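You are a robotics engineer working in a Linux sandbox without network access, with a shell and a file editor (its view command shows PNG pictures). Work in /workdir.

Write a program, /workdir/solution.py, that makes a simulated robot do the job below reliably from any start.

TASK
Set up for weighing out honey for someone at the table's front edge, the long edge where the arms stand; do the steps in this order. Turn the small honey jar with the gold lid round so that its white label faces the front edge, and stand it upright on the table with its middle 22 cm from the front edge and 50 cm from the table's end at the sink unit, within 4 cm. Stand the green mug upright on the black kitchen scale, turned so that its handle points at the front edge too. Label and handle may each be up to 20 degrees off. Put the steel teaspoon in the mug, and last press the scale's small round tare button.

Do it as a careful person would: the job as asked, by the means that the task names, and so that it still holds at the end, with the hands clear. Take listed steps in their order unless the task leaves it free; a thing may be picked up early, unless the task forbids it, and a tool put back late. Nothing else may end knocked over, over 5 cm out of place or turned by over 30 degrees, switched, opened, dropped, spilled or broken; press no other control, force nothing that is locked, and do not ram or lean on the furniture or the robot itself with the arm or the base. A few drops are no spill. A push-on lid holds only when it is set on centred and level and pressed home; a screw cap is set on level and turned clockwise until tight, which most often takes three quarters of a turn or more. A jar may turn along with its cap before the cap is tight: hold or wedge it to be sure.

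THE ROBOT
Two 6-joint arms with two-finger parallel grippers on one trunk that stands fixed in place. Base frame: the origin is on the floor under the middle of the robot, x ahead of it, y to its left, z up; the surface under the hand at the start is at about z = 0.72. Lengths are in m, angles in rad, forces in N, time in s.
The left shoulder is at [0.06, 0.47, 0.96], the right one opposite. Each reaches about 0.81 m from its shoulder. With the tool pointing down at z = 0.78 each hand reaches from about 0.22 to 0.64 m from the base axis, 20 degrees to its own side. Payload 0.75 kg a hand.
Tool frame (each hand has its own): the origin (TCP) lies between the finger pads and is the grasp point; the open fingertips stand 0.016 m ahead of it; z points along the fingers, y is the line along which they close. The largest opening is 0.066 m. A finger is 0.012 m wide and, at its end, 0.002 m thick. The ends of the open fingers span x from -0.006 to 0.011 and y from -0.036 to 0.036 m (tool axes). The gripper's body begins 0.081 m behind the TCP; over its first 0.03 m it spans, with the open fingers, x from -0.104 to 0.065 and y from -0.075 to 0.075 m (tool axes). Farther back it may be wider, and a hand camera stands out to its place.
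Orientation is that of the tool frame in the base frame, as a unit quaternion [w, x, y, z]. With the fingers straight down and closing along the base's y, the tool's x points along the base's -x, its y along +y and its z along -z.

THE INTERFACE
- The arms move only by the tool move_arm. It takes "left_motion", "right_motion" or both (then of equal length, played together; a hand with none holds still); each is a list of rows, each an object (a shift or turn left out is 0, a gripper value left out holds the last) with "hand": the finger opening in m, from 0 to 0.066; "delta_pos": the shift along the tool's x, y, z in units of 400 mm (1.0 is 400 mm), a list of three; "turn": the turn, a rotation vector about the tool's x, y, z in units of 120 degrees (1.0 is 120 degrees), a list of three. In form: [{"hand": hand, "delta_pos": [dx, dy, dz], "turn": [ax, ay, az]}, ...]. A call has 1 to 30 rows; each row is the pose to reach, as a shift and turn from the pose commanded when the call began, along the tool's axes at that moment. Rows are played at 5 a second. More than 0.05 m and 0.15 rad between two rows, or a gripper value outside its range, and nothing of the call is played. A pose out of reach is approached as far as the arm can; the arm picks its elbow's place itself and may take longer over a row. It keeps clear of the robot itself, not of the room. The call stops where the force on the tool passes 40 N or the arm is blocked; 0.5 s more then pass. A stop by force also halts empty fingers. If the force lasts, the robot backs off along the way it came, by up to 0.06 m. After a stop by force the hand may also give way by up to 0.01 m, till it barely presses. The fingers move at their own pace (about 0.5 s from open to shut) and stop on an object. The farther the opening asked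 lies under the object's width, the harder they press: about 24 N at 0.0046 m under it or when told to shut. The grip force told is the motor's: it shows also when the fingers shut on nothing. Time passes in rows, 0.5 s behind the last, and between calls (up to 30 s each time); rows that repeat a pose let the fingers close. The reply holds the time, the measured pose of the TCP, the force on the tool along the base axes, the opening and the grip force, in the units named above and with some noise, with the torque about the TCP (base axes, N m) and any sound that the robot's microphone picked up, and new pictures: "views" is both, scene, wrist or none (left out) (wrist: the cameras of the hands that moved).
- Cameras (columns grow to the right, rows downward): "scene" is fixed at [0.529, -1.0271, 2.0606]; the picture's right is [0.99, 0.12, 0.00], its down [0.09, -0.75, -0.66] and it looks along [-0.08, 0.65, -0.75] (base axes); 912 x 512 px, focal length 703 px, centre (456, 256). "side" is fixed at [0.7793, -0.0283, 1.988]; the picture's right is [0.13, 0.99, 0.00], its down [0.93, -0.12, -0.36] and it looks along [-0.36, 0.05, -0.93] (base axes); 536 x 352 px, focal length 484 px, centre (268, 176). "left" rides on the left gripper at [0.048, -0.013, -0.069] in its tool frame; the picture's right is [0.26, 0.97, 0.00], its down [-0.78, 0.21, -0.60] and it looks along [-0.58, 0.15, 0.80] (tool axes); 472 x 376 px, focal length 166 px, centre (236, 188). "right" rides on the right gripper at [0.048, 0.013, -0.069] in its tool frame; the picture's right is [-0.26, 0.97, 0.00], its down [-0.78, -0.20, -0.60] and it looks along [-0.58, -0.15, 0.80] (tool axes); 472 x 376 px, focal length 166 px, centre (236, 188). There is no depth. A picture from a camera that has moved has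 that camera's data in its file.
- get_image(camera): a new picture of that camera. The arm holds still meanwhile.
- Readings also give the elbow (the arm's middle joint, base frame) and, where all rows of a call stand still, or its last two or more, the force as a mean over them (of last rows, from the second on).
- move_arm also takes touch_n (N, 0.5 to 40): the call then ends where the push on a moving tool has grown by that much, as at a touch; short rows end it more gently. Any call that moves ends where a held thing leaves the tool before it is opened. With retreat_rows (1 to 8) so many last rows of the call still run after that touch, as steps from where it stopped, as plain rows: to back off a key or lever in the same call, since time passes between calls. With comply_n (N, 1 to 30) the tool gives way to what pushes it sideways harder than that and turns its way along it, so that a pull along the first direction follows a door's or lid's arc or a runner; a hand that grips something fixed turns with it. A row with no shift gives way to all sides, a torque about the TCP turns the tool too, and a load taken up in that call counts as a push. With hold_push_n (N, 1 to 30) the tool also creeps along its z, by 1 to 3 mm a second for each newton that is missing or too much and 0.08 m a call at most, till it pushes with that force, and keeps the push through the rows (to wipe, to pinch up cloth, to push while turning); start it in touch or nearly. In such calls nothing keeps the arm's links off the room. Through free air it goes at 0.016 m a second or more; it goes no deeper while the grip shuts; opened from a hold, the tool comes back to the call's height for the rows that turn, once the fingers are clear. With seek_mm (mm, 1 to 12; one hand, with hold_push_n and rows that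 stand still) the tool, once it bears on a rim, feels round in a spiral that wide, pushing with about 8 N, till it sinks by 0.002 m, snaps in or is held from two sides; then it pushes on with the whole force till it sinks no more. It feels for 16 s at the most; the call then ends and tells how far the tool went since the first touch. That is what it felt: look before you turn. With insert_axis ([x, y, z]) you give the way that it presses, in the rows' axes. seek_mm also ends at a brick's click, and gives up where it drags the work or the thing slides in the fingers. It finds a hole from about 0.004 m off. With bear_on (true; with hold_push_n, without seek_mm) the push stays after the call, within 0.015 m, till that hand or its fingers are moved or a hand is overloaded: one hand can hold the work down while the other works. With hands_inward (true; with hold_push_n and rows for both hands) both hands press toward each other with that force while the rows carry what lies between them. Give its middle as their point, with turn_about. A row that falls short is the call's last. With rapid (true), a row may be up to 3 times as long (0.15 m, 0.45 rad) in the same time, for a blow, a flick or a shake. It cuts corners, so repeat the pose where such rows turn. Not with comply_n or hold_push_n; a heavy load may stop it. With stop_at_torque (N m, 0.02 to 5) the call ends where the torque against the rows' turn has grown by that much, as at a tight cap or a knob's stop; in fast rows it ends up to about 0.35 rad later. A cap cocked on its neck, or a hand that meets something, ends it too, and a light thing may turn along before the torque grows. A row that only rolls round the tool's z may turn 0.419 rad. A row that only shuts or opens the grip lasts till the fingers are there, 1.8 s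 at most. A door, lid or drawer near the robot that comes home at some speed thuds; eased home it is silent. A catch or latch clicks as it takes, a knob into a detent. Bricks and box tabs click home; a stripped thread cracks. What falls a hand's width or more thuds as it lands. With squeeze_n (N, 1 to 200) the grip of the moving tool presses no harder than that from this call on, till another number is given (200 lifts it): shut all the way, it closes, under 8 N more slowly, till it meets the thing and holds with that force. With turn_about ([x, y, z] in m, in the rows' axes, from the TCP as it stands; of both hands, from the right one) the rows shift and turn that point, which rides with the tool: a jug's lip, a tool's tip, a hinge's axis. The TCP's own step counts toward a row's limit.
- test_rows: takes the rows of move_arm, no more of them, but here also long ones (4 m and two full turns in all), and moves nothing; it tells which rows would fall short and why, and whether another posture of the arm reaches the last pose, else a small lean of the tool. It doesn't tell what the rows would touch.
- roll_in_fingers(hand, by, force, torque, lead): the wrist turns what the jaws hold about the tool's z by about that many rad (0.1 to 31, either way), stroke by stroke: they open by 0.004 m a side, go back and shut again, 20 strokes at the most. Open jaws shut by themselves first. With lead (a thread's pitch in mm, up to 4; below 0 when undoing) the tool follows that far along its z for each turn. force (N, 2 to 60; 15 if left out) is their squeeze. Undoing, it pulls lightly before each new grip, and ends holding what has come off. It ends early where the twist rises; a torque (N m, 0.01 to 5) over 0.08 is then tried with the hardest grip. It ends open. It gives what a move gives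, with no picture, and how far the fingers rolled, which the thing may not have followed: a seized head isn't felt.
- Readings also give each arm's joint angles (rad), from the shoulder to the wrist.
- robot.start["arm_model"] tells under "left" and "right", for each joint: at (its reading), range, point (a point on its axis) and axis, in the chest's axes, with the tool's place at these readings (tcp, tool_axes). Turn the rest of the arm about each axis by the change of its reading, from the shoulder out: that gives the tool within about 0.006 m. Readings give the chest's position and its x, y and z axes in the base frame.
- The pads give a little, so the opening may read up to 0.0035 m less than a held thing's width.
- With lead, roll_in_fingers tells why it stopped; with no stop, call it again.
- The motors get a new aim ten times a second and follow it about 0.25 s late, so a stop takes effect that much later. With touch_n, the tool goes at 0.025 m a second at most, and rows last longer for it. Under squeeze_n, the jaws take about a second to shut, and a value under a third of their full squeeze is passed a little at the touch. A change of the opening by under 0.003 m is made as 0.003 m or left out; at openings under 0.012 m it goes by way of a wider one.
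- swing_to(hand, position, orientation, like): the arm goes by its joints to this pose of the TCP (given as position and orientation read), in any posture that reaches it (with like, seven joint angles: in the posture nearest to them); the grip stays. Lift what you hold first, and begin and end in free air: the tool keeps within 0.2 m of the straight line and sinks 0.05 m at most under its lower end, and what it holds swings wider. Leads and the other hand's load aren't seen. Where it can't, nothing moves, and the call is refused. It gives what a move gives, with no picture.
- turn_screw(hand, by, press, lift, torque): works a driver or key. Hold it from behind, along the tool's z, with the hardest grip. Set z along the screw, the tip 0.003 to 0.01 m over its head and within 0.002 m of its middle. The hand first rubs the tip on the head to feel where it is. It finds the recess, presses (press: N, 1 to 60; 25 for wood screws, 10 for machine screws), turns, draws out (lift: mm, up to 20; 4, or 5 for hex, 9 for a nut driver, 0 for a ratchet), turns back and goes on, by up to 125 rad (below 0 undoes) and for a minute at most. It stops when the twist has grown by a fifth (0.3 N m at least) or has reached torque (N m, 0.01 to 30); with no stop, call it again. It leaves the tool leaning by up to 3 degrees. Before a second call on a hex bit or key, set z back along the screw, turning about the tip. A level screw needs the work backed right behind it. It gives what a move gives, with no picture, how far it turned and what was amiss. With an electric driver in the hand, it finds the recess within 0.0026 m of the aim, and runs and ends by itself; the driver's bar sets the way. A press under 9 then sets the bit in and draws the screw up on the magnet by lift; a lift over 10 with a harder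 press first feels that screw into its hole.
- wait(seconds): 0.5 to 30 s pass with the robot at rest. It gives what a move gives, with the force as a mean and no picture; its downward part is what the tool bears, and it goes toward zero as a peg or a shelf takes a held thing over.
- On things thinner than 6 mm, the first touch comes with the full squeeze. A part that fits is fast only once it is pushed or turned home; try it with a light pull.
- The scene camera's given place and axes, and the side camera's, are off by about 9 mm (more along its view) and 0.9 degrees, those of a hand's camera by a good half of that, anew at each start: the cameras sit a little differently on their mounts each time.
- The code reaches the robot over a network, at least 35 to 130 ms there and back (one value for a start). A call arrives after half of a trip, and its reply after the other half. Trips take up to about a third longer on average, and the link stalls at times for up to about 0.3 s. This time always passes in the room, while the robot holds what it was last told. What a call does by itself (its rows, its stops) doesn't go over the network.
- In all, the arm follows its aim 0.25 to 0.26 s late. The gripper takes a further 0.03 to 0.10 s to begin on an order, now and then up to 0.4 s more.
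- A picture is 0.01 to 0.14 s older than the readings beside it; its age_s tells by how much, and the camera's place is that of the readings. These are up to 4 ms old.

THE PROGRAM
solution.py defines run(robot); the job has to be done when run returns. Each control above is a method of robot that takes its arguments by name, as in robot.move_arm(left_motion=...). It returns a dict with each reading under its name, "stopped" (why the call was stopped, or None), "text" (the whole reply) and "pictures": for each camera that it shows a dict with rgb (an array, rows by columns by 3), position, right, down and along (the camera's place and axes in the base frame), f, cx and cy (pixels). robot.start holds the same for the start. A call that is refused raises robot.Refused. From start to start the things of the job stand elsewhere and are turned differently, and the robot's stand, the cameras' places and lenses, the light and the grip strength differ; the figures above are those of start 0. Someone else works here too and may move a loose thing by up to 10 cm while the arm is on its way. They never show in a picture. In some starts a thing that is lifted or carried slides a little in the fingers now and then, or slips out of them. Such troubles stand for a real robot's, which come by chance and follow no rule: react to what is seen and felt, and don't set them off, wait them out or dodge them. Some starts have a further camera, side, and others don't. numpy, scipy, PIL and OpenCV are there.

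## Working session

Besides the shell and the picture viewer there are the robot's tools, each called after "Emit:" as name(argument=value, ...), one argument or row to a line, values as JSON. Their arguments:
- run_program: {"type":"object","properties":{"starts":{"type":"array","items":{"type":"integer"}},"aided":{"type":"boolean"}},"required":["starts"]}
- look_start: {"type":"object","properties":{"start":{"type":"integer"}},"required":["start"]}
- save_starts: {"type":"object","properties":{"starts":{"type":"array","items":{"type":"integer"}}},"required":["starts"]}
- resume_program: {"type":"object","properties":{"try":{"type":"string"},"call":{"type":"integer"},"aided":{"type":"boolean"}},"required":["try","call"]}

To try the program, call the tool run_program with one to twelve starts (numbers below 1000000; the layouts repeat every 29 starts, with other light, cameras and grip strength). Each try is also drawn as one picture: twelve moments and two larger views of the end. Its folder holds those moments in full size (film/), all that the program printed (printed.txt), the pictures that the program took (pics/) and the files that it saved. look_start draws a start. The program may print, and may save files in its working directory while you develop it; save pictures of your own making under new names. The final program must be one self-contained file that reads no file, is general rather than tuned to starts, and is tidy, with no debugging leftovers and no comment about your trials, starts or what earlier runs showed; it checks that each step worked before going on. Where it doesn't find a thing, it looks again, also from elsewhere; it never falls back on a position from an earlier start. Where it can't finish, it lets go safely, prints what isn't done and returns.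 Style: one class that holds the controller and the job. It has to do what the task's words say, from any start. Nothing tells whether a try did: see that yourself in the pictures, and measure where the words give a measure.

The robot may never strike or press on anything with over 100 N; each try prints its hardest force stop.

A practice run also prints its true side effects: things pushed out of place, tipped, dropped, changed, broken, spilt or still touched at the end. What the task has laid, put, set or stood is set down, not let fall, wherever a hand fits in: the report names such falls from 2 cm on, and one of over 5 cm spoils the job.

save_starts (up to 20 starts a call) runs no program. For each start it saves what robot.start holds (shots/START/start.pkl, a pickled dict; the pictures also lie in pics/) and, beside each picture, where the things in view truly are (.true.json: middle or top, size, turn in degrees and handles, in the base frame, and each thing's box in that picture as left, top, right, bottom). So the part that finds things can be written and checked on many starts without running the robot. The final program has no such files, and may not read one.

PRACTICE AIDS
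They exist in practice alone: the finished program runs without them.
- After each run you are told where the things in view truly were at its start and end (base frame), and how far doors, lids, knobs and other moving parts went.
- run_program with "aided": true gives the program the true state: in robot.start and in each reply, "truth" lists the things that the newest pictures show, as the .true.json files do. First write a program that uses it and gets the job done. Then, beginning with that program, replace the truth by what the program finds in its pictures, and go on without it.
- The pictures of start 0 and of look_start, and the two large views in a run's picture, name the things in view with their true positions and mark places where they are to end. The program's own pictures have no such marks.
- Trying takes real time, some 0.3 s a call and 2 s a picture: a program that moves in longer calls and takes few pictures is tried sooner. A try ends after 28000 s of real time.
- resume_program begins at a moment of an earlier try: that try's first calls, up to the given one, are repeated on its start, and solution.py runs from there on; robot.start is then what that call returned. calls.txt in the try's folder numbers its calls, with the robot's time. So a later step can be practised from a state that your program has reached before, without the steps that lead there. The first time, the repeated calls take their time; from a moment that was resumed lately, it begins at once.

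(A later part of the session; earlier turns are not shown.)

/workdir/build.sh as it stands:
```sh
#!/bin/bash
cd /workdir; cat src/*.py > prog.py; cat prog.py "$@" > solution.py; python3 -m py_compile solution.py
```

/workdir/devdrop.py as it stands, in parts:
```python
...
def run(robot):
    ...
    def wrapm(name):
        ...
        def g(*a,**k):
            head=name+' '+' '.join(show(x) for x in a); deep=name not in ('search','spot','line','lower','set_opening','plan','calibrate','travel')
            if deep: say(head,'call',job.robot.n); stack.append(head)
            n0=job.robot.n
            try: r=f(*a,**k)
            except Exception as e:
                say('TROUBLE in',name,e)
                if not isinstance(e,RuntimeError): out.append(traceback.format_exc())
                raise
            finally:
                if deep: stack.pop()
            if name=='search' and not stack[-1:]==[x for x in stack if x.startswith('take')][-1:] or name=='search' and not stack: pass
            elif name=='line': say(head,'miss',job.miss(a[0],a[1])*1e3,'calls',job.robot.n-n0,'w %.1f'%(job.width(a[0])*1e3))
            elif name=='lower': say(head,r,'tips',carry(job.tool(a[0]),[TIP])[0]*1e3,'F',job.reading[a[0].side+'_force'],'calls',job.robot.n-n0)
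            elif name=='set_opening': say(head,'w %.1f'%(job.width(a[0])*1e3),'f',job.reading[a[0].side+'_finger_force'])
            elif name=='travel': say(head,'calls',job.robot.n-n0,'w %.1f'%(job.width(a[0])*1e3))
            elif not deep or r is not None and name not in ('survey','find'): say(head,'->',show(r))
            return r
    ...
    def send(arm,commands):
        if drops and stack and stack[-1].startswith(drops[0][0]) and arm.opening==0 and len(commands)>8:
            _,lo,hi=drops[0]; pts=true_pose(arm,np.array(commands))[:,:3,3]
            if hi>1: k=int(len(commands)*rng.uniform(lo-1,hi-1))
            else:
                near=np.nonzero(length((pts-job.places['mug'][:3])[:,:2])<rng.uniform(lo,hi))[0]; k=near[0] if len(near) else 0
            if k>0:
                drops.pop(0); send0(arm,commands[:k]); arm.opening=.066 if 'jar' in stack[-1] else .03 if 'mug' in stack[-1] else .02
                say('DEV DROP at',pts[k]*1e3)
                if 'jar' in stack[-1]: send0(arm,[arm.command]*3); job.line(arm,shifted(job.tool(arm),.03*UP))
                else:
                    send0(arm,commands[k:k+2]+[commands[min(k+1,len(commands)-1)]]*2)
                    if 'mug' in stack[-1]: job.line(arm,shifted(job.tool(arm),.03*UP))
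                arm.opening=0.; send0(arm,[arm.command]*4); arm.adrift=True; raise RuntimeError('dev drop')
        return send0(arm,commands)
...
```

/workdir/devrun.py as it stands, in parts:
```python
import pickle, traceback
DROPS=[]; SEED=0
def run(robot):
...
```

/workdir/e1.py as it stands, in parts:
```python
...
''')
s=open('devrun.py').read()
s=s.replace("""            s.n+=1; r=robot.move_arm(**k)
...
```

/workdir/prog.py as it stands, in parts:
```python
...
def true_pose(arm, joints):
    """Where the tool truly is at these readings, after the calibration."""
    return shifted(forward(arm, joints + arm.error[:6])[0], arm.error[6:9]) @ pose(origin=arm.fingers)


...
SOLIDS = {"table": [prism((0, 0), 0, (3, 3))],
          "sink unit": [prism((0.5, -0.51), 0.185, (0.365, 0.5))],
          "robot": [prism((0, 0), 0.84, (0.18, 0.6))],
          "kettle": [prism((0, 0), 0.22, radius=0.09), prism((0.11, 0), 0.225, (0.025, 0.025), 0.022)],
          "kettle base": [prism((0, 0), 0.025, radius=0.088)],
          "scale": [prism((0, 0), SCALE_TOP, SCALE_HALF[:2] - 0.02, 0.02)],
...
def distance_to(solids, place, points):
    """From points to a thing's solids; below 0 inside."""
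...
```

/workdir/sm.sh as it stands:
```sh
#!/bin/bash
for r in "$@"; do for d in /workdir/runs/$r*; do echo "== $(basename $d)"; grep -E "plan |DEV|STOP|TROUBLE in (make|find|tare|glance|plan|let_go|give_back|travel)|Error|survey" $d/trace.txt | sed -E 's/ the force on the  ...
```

```bash
cd /workdir && python3 - <<'EOF'
s=open('devrun.py').read()
s=s.replace('DROPS=[]; SEED=0','DROPS=[("set_down <mug",-.005,.025)]*3; SEED=2')
s=s.replace('''            else:
                near=np.nonzero(length''','''            elif 'mug' in drops[0][0]:
                c=(true_pose(arm,np.array(commands))@np.linalg.inv(job.devmove.grip))[:,:3,3]*[1,1,0]
                near=np.nonzero(distance_to(SOLIDS['scale'],job.places['scale']*[1,1,0,1],c)<rng.uniform(lo,hi))[0]; k=near[0] if len(near) else 0
            else:
                near=np.nonzero(length''')
s=s.replace("            n0=job.robot.n\n","            n0=job.robot.n\n            if name=='make': job.devmove=a[0]\n")
s=s.replace("send0(arm,commands[k:k+2]+[commands[min(k+1,len(commands)-1)]]*2)","send0(arm,[commands[k]]*4)")
open('devdrop.py','w').write(s)
EOF
./build.sh devdrop.py && rm -rf runs/021*/pics
```

```text
(no output)
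```

Emit:
run_program(
  starts=[1,2,4,5,7,10],
  aided=true,
)

```text
start 1: the program ran to its end; ended at 1001 s after 528 calls; force stops 0; side effects: none; picture: runs/022_start1/film.png
truly, at the start (base frame, m): honey jar middle [0.511, 0.126, 0.768], turned 101.0 degrees; pale worktable top top [0.578, 0.36, 0.72], turned -90.0 degrees; mug middle [0.465, -0.239, 0.767], turned 94.0 degrees; kitchen scale pan top [0.418, -0.05, 0.738], turned -90.0 degrees; teaspoon middle [0.396, 0.286, 0.727], turned -176.0 degrees; kitchen scale tare button middle [0.314, -0.105, 0.739], slid to -0.0 (shut 0.0, open 0.002); kitchen scale middle [0.4, -0.05, 0.729], turned -90.0 degrees; lid middle [0.511, 0.126, 0.812], turned 101.0 degrees; tear strip middle [0.672, -0.25, 0.725], turned -90.0 degrees; tear strip middle [0.671, -0.151, 0.725], turned -90.0 degrees; drink sachet middle [0.713, -0.25, 0.725], turned -90.0 degrees; drink sachet middle [0.712, -0.15, 0.725], turned -90.0 degrees
truly, at the end (base frame, m): honey jar middle [0.424, 0.127, 0.768], turned -92.0 degrees; pale worktable top top [0.578, 0.36, 0.72], turned -90.0 degrees; mug middle [0.39, -0.06, 0.785], turned -172.0 degrees; kitchen scale pan top [0.418, -0.05, 0.738], turned -90.0 degrees; teaspoon middle [0.426, -0.069, 0.809], turned 149.0 degrees; kitchen scale tare button middle [0.314, -0.105, 0.739], slid to -0.0 (shut 0.0, open 0.002); kettle switch middle [0.522, 0.498, 0.937], turned to 0.0 degrees (shut 0.0, open 14.0); sponge middle [0.45, -0.72, 0.926]; kettle lid middle [0.609, 0.559, 0.926], turned to -0.0 degrees (shut 0.0, open 78.0)
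truly, parts that move: kitchen scale tare button slides from 0 (shut) to 2 (open) mm: -0 at the start, -0 to 2 on the way, -0 at the end; top left sink unit drawer slides from 0 (shut) to 475 (open) mm: 0 at the start, 0 to 0 on the way, 0 at the end; kettle switch turns from 0 (shut) to 14 (open) degrees: 0 at the start, 0 to 0 on the way, 0 at the end; kettle lid turns from 0 (shut) to 78 (open) degrees: -0 at the start, -0 to -0 on the way, -0 at the end; second left sink unit drawer slides from 0 (shut) to 475 (open) mm: 0 at the start, 0 to 0 on the way, 0 at the end
Trying again: dev drop
Trying again: the mug is not to be seen
Trying again: dev drop
Trying again: dev drop

start 2: the program ran to its end; ended at 562 s after 306 calls; force stops 0; side effects: none; picture: runs/022_start2/film.png
truly, at the start (base frame, m): honey jar middle [0.513, 0.198, 0.768], turned -31.0 degrees; pale worktable top top [0.578, 0.41, 0.72], turned -90.0 degrees; mug middle [0.488, -0.17, 0.767], turned 0.0 degrees; kitchen scale pan top [0.418, 0.0, 0.738], turned -90.0 degrees; teaspoon middle [0.446, 0.353, 0.727], turned 57.0 degrees; kitchen scale tare button middle [0.314, -0.055, 0.739], slid to -0.0 (shut 0.0, open 0.002); lid middle [0.513, 0.198, 0.812], turned -31.0 degrees; kitchen scale middle [0.4, 0.0, 0.729], turned -90.0 degrees; tear strip middle [0.671, -0.101, 0.725], turned -90.0 degrees; tear strip middle [0.672, -0.2, 0.725], turned -90.0 degrees
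truly, at the end (base frame, m): honey jar middle [0.426, 0.181, 0.768], turned -90.0 degrees; pale worktable top top [0.578, 0.41, 0.72], turned -90.0 degrees; mug middle [0.403, 0.003, 0.785], turned 176.0 degrees; kitchen scale pan top [0.418, 0.0, 0.738], turned -90.0 degrees; teaspoon middle [0.415, -0.019, 0.808], turned 71.0 degrees; kitchen scale tare button middle [0.314, -0.055, 0.739], slid to -0.0 (shut 0.0, open 0.002); kettle switch middle [0.522, 0.548, 0.937], turned to 0.0 degrees (shut 0.0, open 14.0); sponge middle [0.45, -0.67, 0.926]; lid middle [0.426, 0.181, 0.812], turned -90.0 degrees; kettle lid middle [0.609, 0.609, 0.926], turned to -0.0 degrees (shut 0.0, open 78.0); top left sink unit drawer middle [0.581, -0.554, 0.789], slid to 0.0 (shut 0.0, open 0.475)
truly, parts that move: kitchen scale tare button slides from 0 (shut) to 2 (open) mm: -0 at the start, -0 to 2 on the way, -0 at the end; top left sink unit drawer slides from 0 (shut) to 475 (open) mm: 0 at the start, 0 to 0 on the way, 0 at the end; kettle switch turns from 0 (shut) to 14 (open) degrees: 0 at the start, 0 to 0 on the way, 0 at the end; kettle lid turns from 0 (shut) to 78 (open) degrees: -0 at the start, -0 to -0 on the way, -0 at the end
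Trying again: dev drop
Trying again: dev drop
Trying again: dev drop

start 4: the program ran to its end; ended at 1300 s after 659 calls; force stops 0; side effects: mug tipped; picture: runs/022_start4/film.png
truly, at the start (base frame, m): honey jar middle [0.531, 0.15, 0.768], turned 11.0 degrees; pale worktable top top [0.578, 0.36, 0.72], turned -90.0 degrees; mug middle [0.474, -0.272, 0.767], turned -104.0 degrees; kitchen scale pan top [0.418, -0.05, 0.738], turned -90.0 degrees; teaspoon middle [0.374, 0.257, 0.727], turned -83.0 degrees; kitchen scale tare button middle [0.314, -0.105, 0.739], slid to -0.0 (shut 0.0, open 0.002); kettle switch middle [0.522, 0.498, 0.937], turned to 0.0 degrees (shut 0.0, open 14.0); kettle lid middle [0.609, 0.559, 0.926], turned to -0.0 degrees (shut 0.0, open 78.0); electric kettle middle [0.58, 0.539, 0.829], turned -145.0 degrees; kitchen scale middle [0.4, -0.05, 0.729], turned -90.0 degrees
truly, at the end (base frame, m): honey jar middle [0.424, 0.132, 0.768], turned -90.0 degrees; pale worktable top top [0.578, 0.36, 0.72], turned -90.0 degrees; mug middle [0.43, -0.232, 0.751], turned -2.0 degrees; kitchen scale pan top [0.418, -0.05, 0.738], turned -90.0 degrees; teaspoon middle [0.374, 0.257, 0.727], turned -83.0 degrees; kitchen scale tare button middle [0.314, -0.105, 0.739], slid to -0.0 (shut 0.0, open 0.002); kettle switch middle [0.522, 0.498, 0.937], turned to 0.0 degrees (shut 0.0, open 14.0); sponge middle [0.45, -0.72, 0.926]; kettle lid middle [0.609, 0.559, 0.926], turned to -0.0 degrees (shut 0.0, open 78.0); lid middle [0.424, 0.132, 0.812], turned -90.0 degrees
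truly, parts that move: kitchen scale tare button slides from 0 (shut) to 2 (open) mm: -0 at the start, -0 to -0 on the way, -0 at the end; kettle switch turns from 0 (shut) to 14 (open) degrees: 0 at the start, 0 to 0 on the way, 0 at the end; kettle lid turns from 0 (shut) to 78 (open) degrees: -0 at the start, -0 to -0 on the way, -0 at the end; top left sink unit drawer slides from 0 (shut) to 475 (open) mm: 0 at the start, 0 to 0 on the way, 0 at the end
Trying again: dev drop
Trying again: dev drop
Trying again: the mug is not to be seen
Trying again: the mug is not to be seen
Trying again: the mug is not to be seen
Trying again: the mug is not to be seen
Trying again: the mug is not to be seen
Giving up: the mug is not to be seen. Not done: stand the mug on the scale; put the spoon in the mug; press the tare button.

start 5: the program ran to its end; ended at 554 s after 317 calls; force stops 0; side effects: none; picture: runs/022_start5/film.png
truly, at the start (base frame, m): honey jar middle [0.584, 0.051, 0.768], turned -58.0 degrees; pale worktable top top [0.578, 0.36, 0.72], turned -90.0 degrees; mug middle [0.466, -0.271, 0.767], turned 45.0 degrees; kitchen scale pan top [0.418, -0.05, 0.738], turned -90.0 degrees; teaspoon middle [0.397, 0.282, 0.727], turned -142.0 degrees; kitchen scale tare button middle [0.314, -0.105, 0.739], slid to -0.0 (shut 0.0, open 0.002); lid middle [0.584, 0.051, 0.812], turned -58.0 degrees; kitchen scale middle [0.4, -0.05, 0.729], turned -90.0 degrees; kettle switch middle [0.522, 0.498, 0.937], turned to 0.0 degrees (shut 0.0, open 14.0)
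truly, at the end (base frame, m): honey jar middle [0.431, 0.131, 0.768], turned -89.0 degrees; pale worktable top top [0.578, 0.36, 0.72], turned -90.0 degrees; mug middle [0.401, -0.052, 0.785], turned -180.0 degrees; kitchen scale pan top [0.418, -0.05, 0.738], turned -90.0 degrees; teaspoon middle [0.421, -0.073, 0.809], turned 94.0 degrees; kitchen scale tare button middle [0.314, -0.105, 0.739], slid to -0.0 (shut 0.0, open 0.002); kettle switch middle [0.522, 0.498, 0.937], turned to 0.0 degrees (shut 0.0, open 14.0); sponge middle [0.45, -0.72, 0.926]; kettle lid middle [0.609, 0.559, 0.926], turned to -0.0 degrees (shut 0.0, open 78.0); electric kettle middle [0.58, 0.539, 0.829], turned -145.0 degrees
truly, parts that move: kitchen scale tare button slides from 0 (shut) to 2 (open) mm: -0 at the start, -0 to 2 on the way, -0 at the end; kettle switch turns from 0 (shut) to 14 (open) degrees: 0 at the start, 0 to 0 on the way, 0 at the end; kettle lid turns from 0 (shut) to 78 (open) degrees: -0 at the start, -0 to -0 on the way, -0 at the end; top left sink unit drawer slides from 0 (shut) to 475 (open) mm: 0 at the start, 0 to 0 on the way, 0 at the end; second left sink unit drawer slides from 0 (shut) to 475 (open) mm: 0 at the start, 0 to 0 on the way, 0 at the end
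Trying again: the mug is not where it was
Trying again: dev drop
Trying again: dev drop
Trying again: dev drop

start 7: the program ran to its end; ended at 798 s after 444 calls; force stops 0; side effects: none; picture: runs/022_start7/film.png
truly, at the start (base frame, m): honey jar middle [0.531, 0.101, 0.768], turned -88.0 degrees; pale worktable top top [0.578, 0.36, 0.72], turned -90.0 degrees; mug middle [0.46, -0.238, 0.767], turned 99.0 degrees; kitchen scale pan top [0.418, -0.05, 0.738], turned -90.0 degrees; teaspoon middle [0.363, 0.294, 0.727], turned 93.0 degrees; kitchen scale tare button middle [0.314, -0.105, 0.739], slid to -0.0 (shut 0.0, open 0.002); kitchen scale middle [0.4, -0.05, 0.729], turned -90.0 degrees; lid middle [0.531, 0.101, 0.812], turned -88.0 degrees
truly, at the end (base frame, m): honey jar middle [0.428, 0.128, 0.768], turned -90.0 degrees; pale worktable top top [0.578, 0.36, 0.72], turned -90.0 degrees; mug middle [0.403, -0.052, 0.785], turned -172.0 degrees; kitchen scale pan top [0.418, -0.05, 0.738], turned -90.0 degrees; teaspoon middle [0.437, -0.057, 0.807], turned 173.0 degrees; kitchen scale tare button middle [0.314, -0.105, 0.739], slid to -0.0 (shut 0.0, open 0.002); kettle switch middle [0.522, 0.498, 0.937], turned to 0.0 degrees (shut 0.0, open 14.0); sponge middle [0.45, -0.72, 0.926]; kettle lid middle [0.609, 0.559, 0.926], turned to -0.0 degrees (shut 0.0, open 78.0)
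truly, parts that move: kitchen scale tare button slides from 0 (shut) to 2 (open) mm: -0 at the start, -0 to 2 on the way, -0 at the end; kettle switch turns from 0 (shut) to 14 (open) degrees: 0 at the start, 0 to 0 on the way, 0 at the end; kettle lid turns from 0 (shut) to 78 (open) degrees: -0 at the start, -0 to -0 on the way, -0 at the end; top left sink unit drawer slides from 0 (shut) to 475 (open) mm: 0 at the start, 0 to 0 on the way, 0 at the end; second left sink unit drawer slides from 0 (shut) to 475 (open) mm: 0 at the start, 0 to 0 on the way, 0 at the end
Trying again: dev drop
Trying again: dev drop
Trying again: dev drop

start 10: the program ran to its end; ended at 677 s after 355 calls; force stops 0; side effects: none; picture: runs/022_start10/film.png
truly, at the start (base frame, m): honey jar middle [0.521, 0.147, 0.768], turned -153.0 degrees; pale worktable top top [0.578, 0.41, 0.72], turned -90.0 degrees; mug middle [0.479, -0.171, 0.767], turned 111.0 degrees; kitchen scale pan top [0.418, 0.0, 0.738], turned -90.0 degrees; teaspoon middle [0.504, 0.388, 0.727], turned -173.0 degrees; kitchen scale tare button middle [0.314, -0.055, 0.739], slid to -0.0 (shut 0.0, open 0.002); lid middle [0.521, 0.147, 0.812], turned -153.0 degrees; kitchen scale middle [0.4, 0.0, 0.729], turned -90.0 degrees; tear strip middle [0.671, -0.1, 0.725], turned -90.0 degrees
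truly, at the end (base frame, m): honey jar middle [0.422, 0.176, 0.768], turned -89.0 degrees; pale worktable top top [0.578, 0.41, 0.72], turned -90.0 degrees; mug middle [0.384, 0.014, 0.785], turned -176.0 degrees; kitchen scale pan top [0.418, 0.0, 0.738], turned -90.0 degrees; teaspoon middle [0.396, -0.007, 0.81], turned 71.0 degrees; kitchen scale tare button middle [0.314, -0.055, 0.739], slid to -0.0 (shut 0.0, open 0.002); kettle switch middle [0.522, 0.548, 0.937], turned to 0.0 degrees (shut 0.0, open 14.0); sponge middle [0.45, -0.67, 0.926]; lid middle [0.422, 0.176, 0.812], turned -89.0 degrees; kettle lid middle [0.609, 0.609, 0.926], turned to -0.0 degrees (shut 0.0, open 78.0); top left sink unit drawer middle [0.581, -0.554, 0.789], slid to 0.0 (shut 0.0, open 0.475)
truly, parts that move: kitchen scale tare button slides from 0 (shut) to 2 (open) mm: -0 at the start, -0 to 2 on the way, -0 at the end; top left sink unit drawer slides from 0 (shut) to 475 (open) mm: 0 at the start, 0 to 0 on the way, 0 at the end; kettle switch turns from 0 (shut) to 14 (open) degrees: 0 at the start, 0 to 0 on the way, 0 at the end; kettle lid turns from 0 (shut) to 78 (open) degrees: -0 at the start, -0 to -0 on the way, -0 at the end; second left sink unit drawer slides from 0 (shut) to 475 (open) mm: 0 at the start, 0 to 0 on the way, 0 at the end
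Trying again: dev drop
Trying again: dev drop
Trying again: dev drop
```

```bash
cd /workdir && for s in 1 2 4 5 7 10; do echo == $s; grep -E "DEV|spot mug|search mug|plan (mug)|STOP|survey|TROUBLE in take" runs/022_start$s/trace.txt | sed -E 's/  +/ /g; s/end \[.*\] merit/m/' | cut -c1-90 | tail -n +4 | uniq -f1 | head -24; done
```

```text
== 1
 221.6 search mug 0.03 -> [ 468.9 -254.8 720. 92. ] score 0.51 seen 0.59 doubt 6
 232.2 DEV DROP at [ 419.9 -164. 852.7]
 247.8 spot mug -> [ 434.4 -188.2 720. 121. ] score 0.48 seen 1.10 doubt 13
 252.5 spot mug -> [ 435.6 -189.1 720. 120. ] score 0.36 seen 1.76 doubt 12
 257.3 spot mug -> [ 435.4 -188.8 720. 120.7] score 0.25 seen 2.40 doubt 13
 257.3 survey call 130
 380.6 spot mug -> None
 399.3 spot mug -> [ 434. -188.2 720. 121. ] score 0.43 seen 1.11 doubt 13
 404.0 spot mug -> [ 433.6 -188.4 720. 118.3] score 0.31 seen 1.65 doubt 16
 414.2 spot mug -> [ 434. -188.4 720. 119. ] score 0.29 seen 2.29 doubt 13
 421.3 spot mug -> [ 435.4 -188.6 720. 121. ] score 0.38 seen 1.14 doubt 11
 421.3 plan mug False -> <mug right tilt 0 yaw 180 m 2.00>
 432.5 search mug 0.03 -> [ 435.9 -188.7 720. 120. ] score 0.31 seen 0.56 doubt 8
 442.7 DEV DROP at [ 416.9 -170.3 853.1]
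 458.3 spot mug -> [ 426.4 -189.9 720. 98.8] score 0.19 seen 1.23 doubt 37
 463.1 spot mug -> None
 468.0 spot mug -> [ 427.8 -183.4 720. 127.4] score 0.22 seen 2.47 doubt 13
 468.0 survey call 243
 586.8 spot mug -> None
 605.0 spot mug -> [ 427.8 -183.5 720. 129. ] score 0.36 seen 1.17 doubt 11
 605.0 plan mug False -> <mug right tilt 0 yaw -0 m 2.00>
 614.4 search mug 0.03 -> [ 428.7 -184.8 720. 88.6] score 0.33 seen 0.59 doubt 51
 624.4 DEV DROP at [ 407.8 -168.6 853.1]
 640.1 spot mug -> [ 412.7 -180.9 720. 132. ] score 0.45 seen 1.11 doubt 14
== 2
 228.2 search mug 0.03 -> [ 468.2 -173.2 720. -1. ] score 0.35 seen 0.63 doubt 5
 239.5 DEV DROP at [440.1 -76.2 880.1]
 254.4 spot mug -> [ 446.5 -157.9 720. 101. ] score 0.51 seen 1.16 doubt 7
 254.4 plan mug False -> <mug right tilt 0 yaw -30 m 1.90>
 260.6 search mug 0.03 -> [ 445.6 -157.9 720. 99. ] score 0.54 seen 0.60 doubt 9
 272.9 DEV DROP at [ 403.1 -102.2 856.4]
 288.2 spot mug -> [ 432.8 -137.6 720. 120. ] score 0.55 seen 1.30 doubt 8
 288.2 plan mug False -> <mug right tilt 0 yaw -30 m 1.90>
 295.2 search mug 0.03 -> [ 432.2 -138.1 720. 116. ] score 0.62 seen 0.62 doubt 10
 305.6 DEV DROP at [ 396.1 -102.9 854.4]
 321.5 spot mug -> [ 418.8 -136.6 720. 83. ] score 0.45 seen 1.20 doubt 9
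 321.5 plan mug False -> <mug right tilt 0 yaw -30 m 1.90>
 331.0 search mug 0.03 -> [ 418.2 -137.1 720. 79. ] score 0.48 seen 0.60 doubt 11
 391.8 spot mug -> [421. -2. 738. 175.] score 0.64 seen 1.32 doubt 9
 488.8 spot mug -> [420.5 -1. 738. 175. ] score 0.59 seen 1.34 doubt 7
== 4
 217.3 search mug 0.03 -> [ 474.8 -254.9 720. -105. ] score 0.47 seen 0.56 doubt 5
 227.8 DEV DROP at [ 477.2 -159.1 855.8]
 242.7 spot mug -> [ 431.8 -179.7 720. -139. ] score 0.55 seen 1.29 doubt 5
 242.7 plan mug False -> <mug right tilt 0 yaw 30 m 2.00>
 252.0 search mug 0.03 -> [ 431.3 -179.5 720. -140. ] score 0.34 seen 0.59 doubt 2
 267.8 DEV DROP at [437.2 -95.6 878.2]
 283.1 spot mug -> None
 298.1 survey call 154
 419.4 spot mug -> None
 437.6 spot mug -> [ 337. -231.4 720. -0. ] score 0.25 seen 0.04 doubt 42
 442.3 spot mug -> None
 463.7 survey call 239
 582.4 spot mug -> None
 600.4 spot mug -> [ 337.5 -234.5 720. 3. ] score 0.26 seen 0.04 doubt 43
 605.4 spot mug -> None
 626.8 survey call 324
 745.9 spot mug -> None
 764.5 spot mug -> [ 352.6 -238. 720. 5. ] score 0.17 seen 0.50 doubt 45
 769.3 spot mug -> None
 786.8 spot mug -> [308.9 -89.7 738. 169. ] score 0.27 seen 0.08 doubt 79
 791.5 spot mug -> None
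 801.8 survey call 411
 923.0 spot mug -> None
 941.6 spot mug -> [ 352.6 -239.2 720. 6. ] score 0.17 seen 0.51 doubt 46
== 5
 213.4 search mug 0.03 -> [ 420.6 -267.5 720. 7. ] score 0.00 seen 0.65 doubt 11
 213.4 TROUBLE in take the mug is not where it was
 225.8 spot mug -> [ 538.7 -262.5 720. 42. ] score 0.56 seen 1.04 doubt 4
 225.8 plan mug False -> <mug right tilt 0 yaw -15 m 2.00>
 232.9 search mug 0.03 -> [ 539.3 -261.9 720. 43. ] score 0.55 seen 0.57 doubt 5
 244.5 DEV DROP at [ 444.4 -150.7 874. ]
 259.8 spot mug -> [ 476. -185.3 720. 97. ] score 0.48 seen 1.29 doubt 7
 259.8 plan mug False -> <mug right tilt 0 yaw -30 m 2.00>
 266.1 search mug 0.03 -> [ 475. -186.3 720. 96. ] score 0.49 seen 0.59 doubt 8
 276.8 DEV DROP at [ 424.4 -135.1 870.2]
 292.0 spot mug -> [ 445.9 -201.9 720. 131. ] score 0.44 seen 1.05 doubt 5
 292.0 plan mug False -> <mug right tilt 0 yaw -165 m 2.00>
 304.2 search mug 0.03 -> [ 445.5 -201.8 720. 129. ] score 0.47 seen 0.56 doubt 7
 314.6 DEV DROP at [ 433.7 -177.3 853. ]
 329.9 spot mug -> [ 442.4 -176.6 720. 147. ] score 0.56 seen 1.29 doubt 5
 329.9 plan mug False -> <mug right tilt 0 yaw 15 m 2.00>
 340.1 search mug 0.03 -> [ 442.3 -178. 720. 144. ] score 0.53 seen 0.59 doubt 6
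 387.1 spot mug -> [416.6 -52.4 738. 180. ] score 0.71 seen 1.31 doubt 6
 495.4 spot mug -> [416.3 -52.7 738. 179. ] score 0.67 seen 1.30 doubt 7
== 7
 203.0 search mug 0.03 -> [ 466.4 -261. 720. 97. ] score 0.34 seen 0.59 doubt 5
 213.0 DEV DROP at [ 429.1 -168.4 852.3]
 227.5 spot mug -> [ 445.6 -192.2 720. 128.2] score 0.30 seen 1.15 doubt 14
 232.0 spot mug -> [ 445.6 -191.9 720. 129. ] score 0.34 seen 1.82 doubt 11
 232.0 plan mug False -> <mug right tilt 0 yaw -150 m 2.00>
 238.6 search mug 0.03 -> [ 446.9 -191.1 720. 120.8] score 0.36 seen 0.56 doubt 5
 248.3 DEV DROP at [ 445.1 -171.8 852.5]
 262.9 spot mug -> [ 429. -196. 720. 91.] score 0.26 seen 1.28 doubt 15
 267.3 spot mug -> [ 427. -197.4 720. 85. ] score 0.32 seen 1.95 doubt 19
 277.2 spot mug -> [ 428.6 -193.4 720. 99.4] score 0.17 seen 2.42 doubt 71
 277.2 survey call 156
 392.8 spot mug -> [ 428.6 -194. 720. 134.6] score 0.20 seen 3.71 doubt 51
 409.5 spot mug -> [ 427.1 -191.2 720. 157. ] score 0.51 seen 1.34 doubt 5
 409.5 plan mug False -> <mug right tilt 0 yaw 15 m 2.00>
 419.7 search mug 0.03 -> [ 428.3 -193.4 720. 160. ] score 0.33 seen 0.59 doubt 4
 429.2 DEV DROP at [ 425.5 -174.6 852.1]
 443.8 spot mug -> [ 403.6 -193.4 720. 52. ] score 0.32 seen 1.08 doubt 14
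 448.4 spot mug -> [ 404.1 -192.5 720. 83.1] score 0.30 seen 1.50 doubt 91
 452.9 spot mug -> [ 404.5 -192.3 720. 90.9] score 0.26 seen 2.18 doubt 83
 452.9 survey call 255
 567.0 spot mug -> [ 405.4 -193.7 720. 88.5] score 0.24 seen 3.79 doubt 82
 583.6 spot mug -> [ 405.7 -192.8 720. 168. ] score 0.46 seen 1.34 doubt 2
 583.6 plan mug False -> <mug right tilt 0 yaw 150 m 2.00>
 595.6 search mug 0.03 -> [ 406.4 -190. 720. 169. ] score 0.42 seen 0.59 doubt 5
== 10
 254.1 spot mug -> [ 480. -191.8 720. 110. ] score 0.47 seen 3.58 doubt 4
 338.1 plan mug False -> <mug right tilt 0 yaw -30 m 1.95>
 357.2 search mug 0.03 -> [ 479.6 -191.7 720. 110. ] score 0.57 seen 0.60 doubt 6
 369.0 DEV DROP at [ 421.7 -117.9 854.7]
 384.7 spot mug -> [ 459.2 -140.4 720. 126. ] score 0.59 seen 1.34 doubt 6
 384.7 plan mug False -> <mug right tilt 0 yaw -30 m 1.95>
 391.7 search mug 0.03 -> [ 458.6 -140.6 720. 125. ] score 0.60 seen 0.60 doubt 9
 401.2 DEV DROP at [ 413.6 -102.4 855.3]
 417.0 spot mug -> [ 443.5 -142.1 720. 131. ] score 0.45 seen 1.20 doubt 11
 417.0 plan mug False -> <mug right tilt 0 yaw -30 m 1.95>
 424.7 search mug 0.03 -> [ 441.5 -144.5 720. 120. ] score 0.39 seen 0.63 doubt 10
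 434.0 DEV DROP at [ 405.8 -113.2 856.1]
 449.7 spot mug -> [ 433.1 -137.9 720. 139. ] score 0.50 seen 1.33 doubt 11
 449.7 plan mug False -> <mug right tilt 0 yaw -30 m 1.95>
 457.4 search mug 0.03 -> [ 431.3 -140.1 720. 129. ] score 0.41 seen 0.60 doubt 7
 510.4 spot mug -> [ 398.2 11.5 738. -177. ] score 0.52 seen 1.39 doubt 7
 605.1 spot mug -> [ 397.3 12.2 738. -177. ] score 0.66 seen 1.33 doubt 5
```

```bash
cd /workdir && cat pz.py; grep -n -E "pic|spot mug|DEV" runs/022_start7/trace.txt | sed -n '28,50p' | cut -c1-100
```

```text
# pz.py RUN [stack prefix] : zoomed crops round the believed place of a thing in chosen pictures
from dev_replay import *
import sys
name=os.environ.get('N','spoon'); H=int(os.environ.get('H',80)); ims=[]
for a in sys.argv[1:]:
    run,idx=a.split(':'); L=logload(run)
    if idx[0].isalpha(): 
        key,lo,hi=idx.split(','); idx=[i for i,(c,r,p) in enumerate(L['log']) if r['stack'] and r['stack'][-1].replace('<','').startswith(key+' '+name) and c in HANDS][int(lo):int(hi)]
    else: idx=[int(i) for i in idx.split(',')]
    job=replay(dict(start=L['start'],log=[L['log'][i] for i in idx])); c=pickle.load(open(f'runs/{run}/cal.pkl','rb'))
    for n in job.errors: job.errors[n][:]=c['errors'][n]
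    for s,a in job.arms.items(): a.fingers=c['fingers'][s]
    job.wood=c['wood']
    for i,v in zip(idx,job.views):
        job.prepare(v); pl=v.info['places']; job.places=pl; K=200/H
        im=cv2.resize(np.uint8(np.clip(v.rgb*1.3,0,255)),None,fx=K,fy=K,interpolation=cv2.INTER_CUBIC)
        pts=carry(job.lie(name),body_points(name)); mark(im,v,pts,K,r=1); x,y=np.int32(np.clip(project(v,pts.mean(0)),0,[471,375])*K)
        im=cv2.copyMakeBorder(im,200,200,200,200,0)[y:y+400,x:x+400].copy(); cv2.putText(im,'%s %d'%(run,i),(5,15),0,.5,(255,255,255)); ims.append(im)
        t=[t for t in v.info.get('truth',[]) if name in t['name']]
        if t: print(run,i,t[0]['centre'],t[0]['yaw'],pl[name]*[1e3,1e3,1e3,1/DEG])
while len(ims)%4: ims.append(ims[0]*0)
cv2.imwrite('v/a.png',np.vstack([np.hstack(ims[i:i+4]) for i in range(0,len(ims),4)])[...,::-1])
84: 201.8         pic 26 side
85: 203.0       pic 27 right
92: 213.0       DEV DROP at [ 429.1 -168.4  852.3]
103: 223.1     pic 28 right
105: 227.5     pic 29 right
106: 227.5     spot mug   -> [ 445.6 -192.2  720.   128.2] score 0.30 seen 1.15 doubt 14
108: 232.0     pic 30 right
109: 232.0     spot mug   -> [ 445.6 -191.9  720.   129. ] score 0.34 seen 1.82 doubt 11
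116: 236.6         pic 31 scene
117: 237.5         pic 32 left
118: 237.5         pic 33 side
119: 238.6       pic 34 right
126: 248.3       DEV DROP at [ 445.1 -171.8  852.5]
137: 258.5     pic 35 right
139: 262.9     pic 36 right
140: 262.9     spot mug   -> [ 429. -196.  720.   91.] score 0.26 seen 1.28 doubt 15
142: 267.3     pic 37 right
143: 267.3     spot mug   -> [ 427.  -197.4  720.    85. ] score 0.32 seen 1.95 doubt 19
145: 277.2     pic 38 right
146: 277.2     spot mug   -> [ 428.6 -193.4  720.    99.4] score 0.17 seen 2.42 doubt 71
150: 295.6       pic 39 left
152: 299.4       pic 40 left
154: 305.9       pic 41 left
```

```bash
cd /workdir && N=mug H=110 python3 pz.py 022_start7:28,29,30,35,36,37,38 022_start1:find,0,5
```

```text
022_start7 28 [0.43, -0.163, 0.779] 136.0 [ 445.595 -138.825  720.      98.   ]
022_start7 29 [0.43, -0.163, 0.779] 136.0 [ 445.595 -138.825  720.      98.   ]
022_start7 30 [0.43, -0.163, 0.779] 136.0 [ 445.595 -138.825  720.      98.   ]
022_start7 35 [0.408, -0.171, 0.776] 167.0 [ 444.708 -134.308  720.     129.   ]
022_start7 36 [0.408, -0.171, 0.776] 167.0 [ 444.708 -134.308  720.     129.   ]
022_start7 37 [0.408, -0.171, 0.776] 167.0 [ 444.708 -134.308  720.     129.   ]
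022_start7 38 [0.408, -0.171, 0.776] 167.0 [ 444.708 -134.308  720.     129.   ]
022_start1 28 [0.426, -0.165, 0.778] 129.0 [ 446.618 -139.571  720.      94.   ]
022_start1 29 [0.426, -0.165, 0.778] 129.0 [ 446.618 -139.571  720.      94.   ]
022_start1 30 [0.426, -0.165, 0.778] 129.0 [ 446.618 -139.571  720.      94.   ]
022_start1 31 [0.426, -0.165, 0.778] 129.0 [ 446.618 -139.571  720.      94.   ]
022_start1 50 [0.426, -0.165, 0.778] 129.0 [ 446.618 -139.571  720.      94.   ]
```

View /workdir/v/a.png

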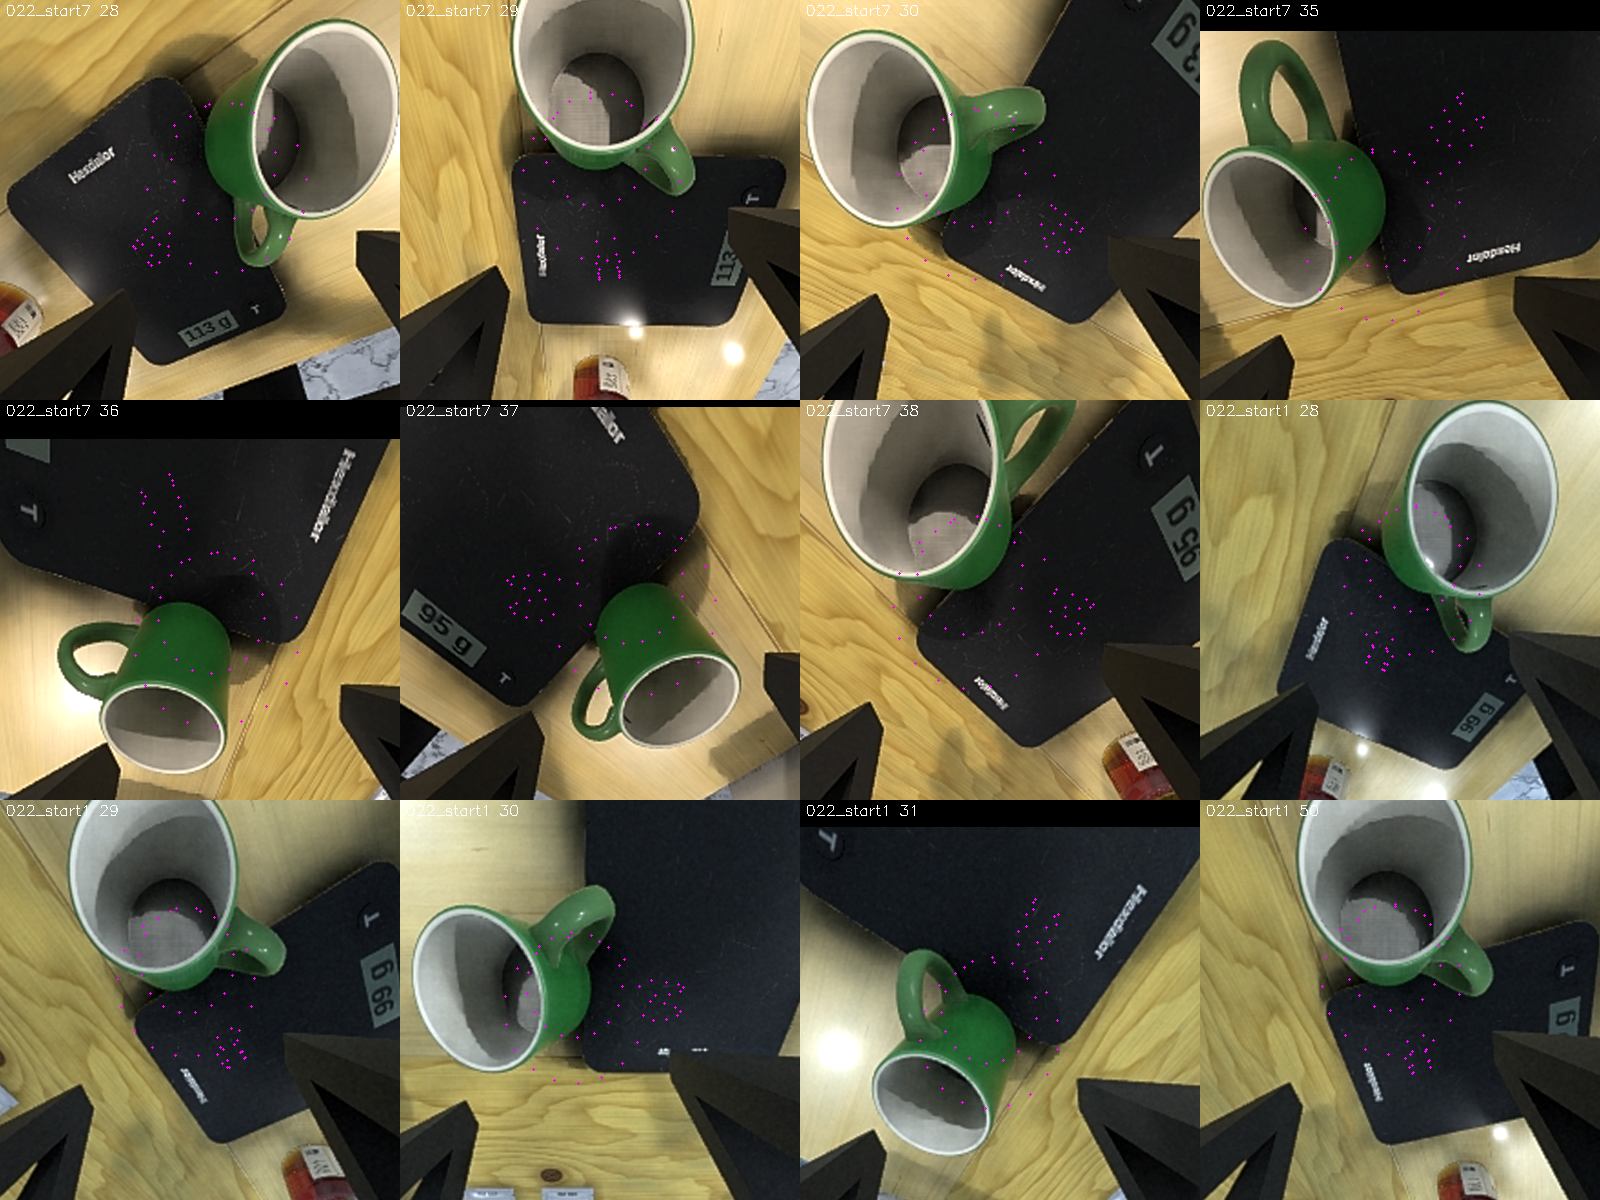

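```bash
cd /workdir && sed 's/^DROPS=\[\]; SEED=0/DROPS=[("insert",.05,.22)]*2; SEED=3/' devrun.py > devdrop.py && ./build.sh devdrop.py && rm -rf runs/022*/pics
```

```text
(no output)
```

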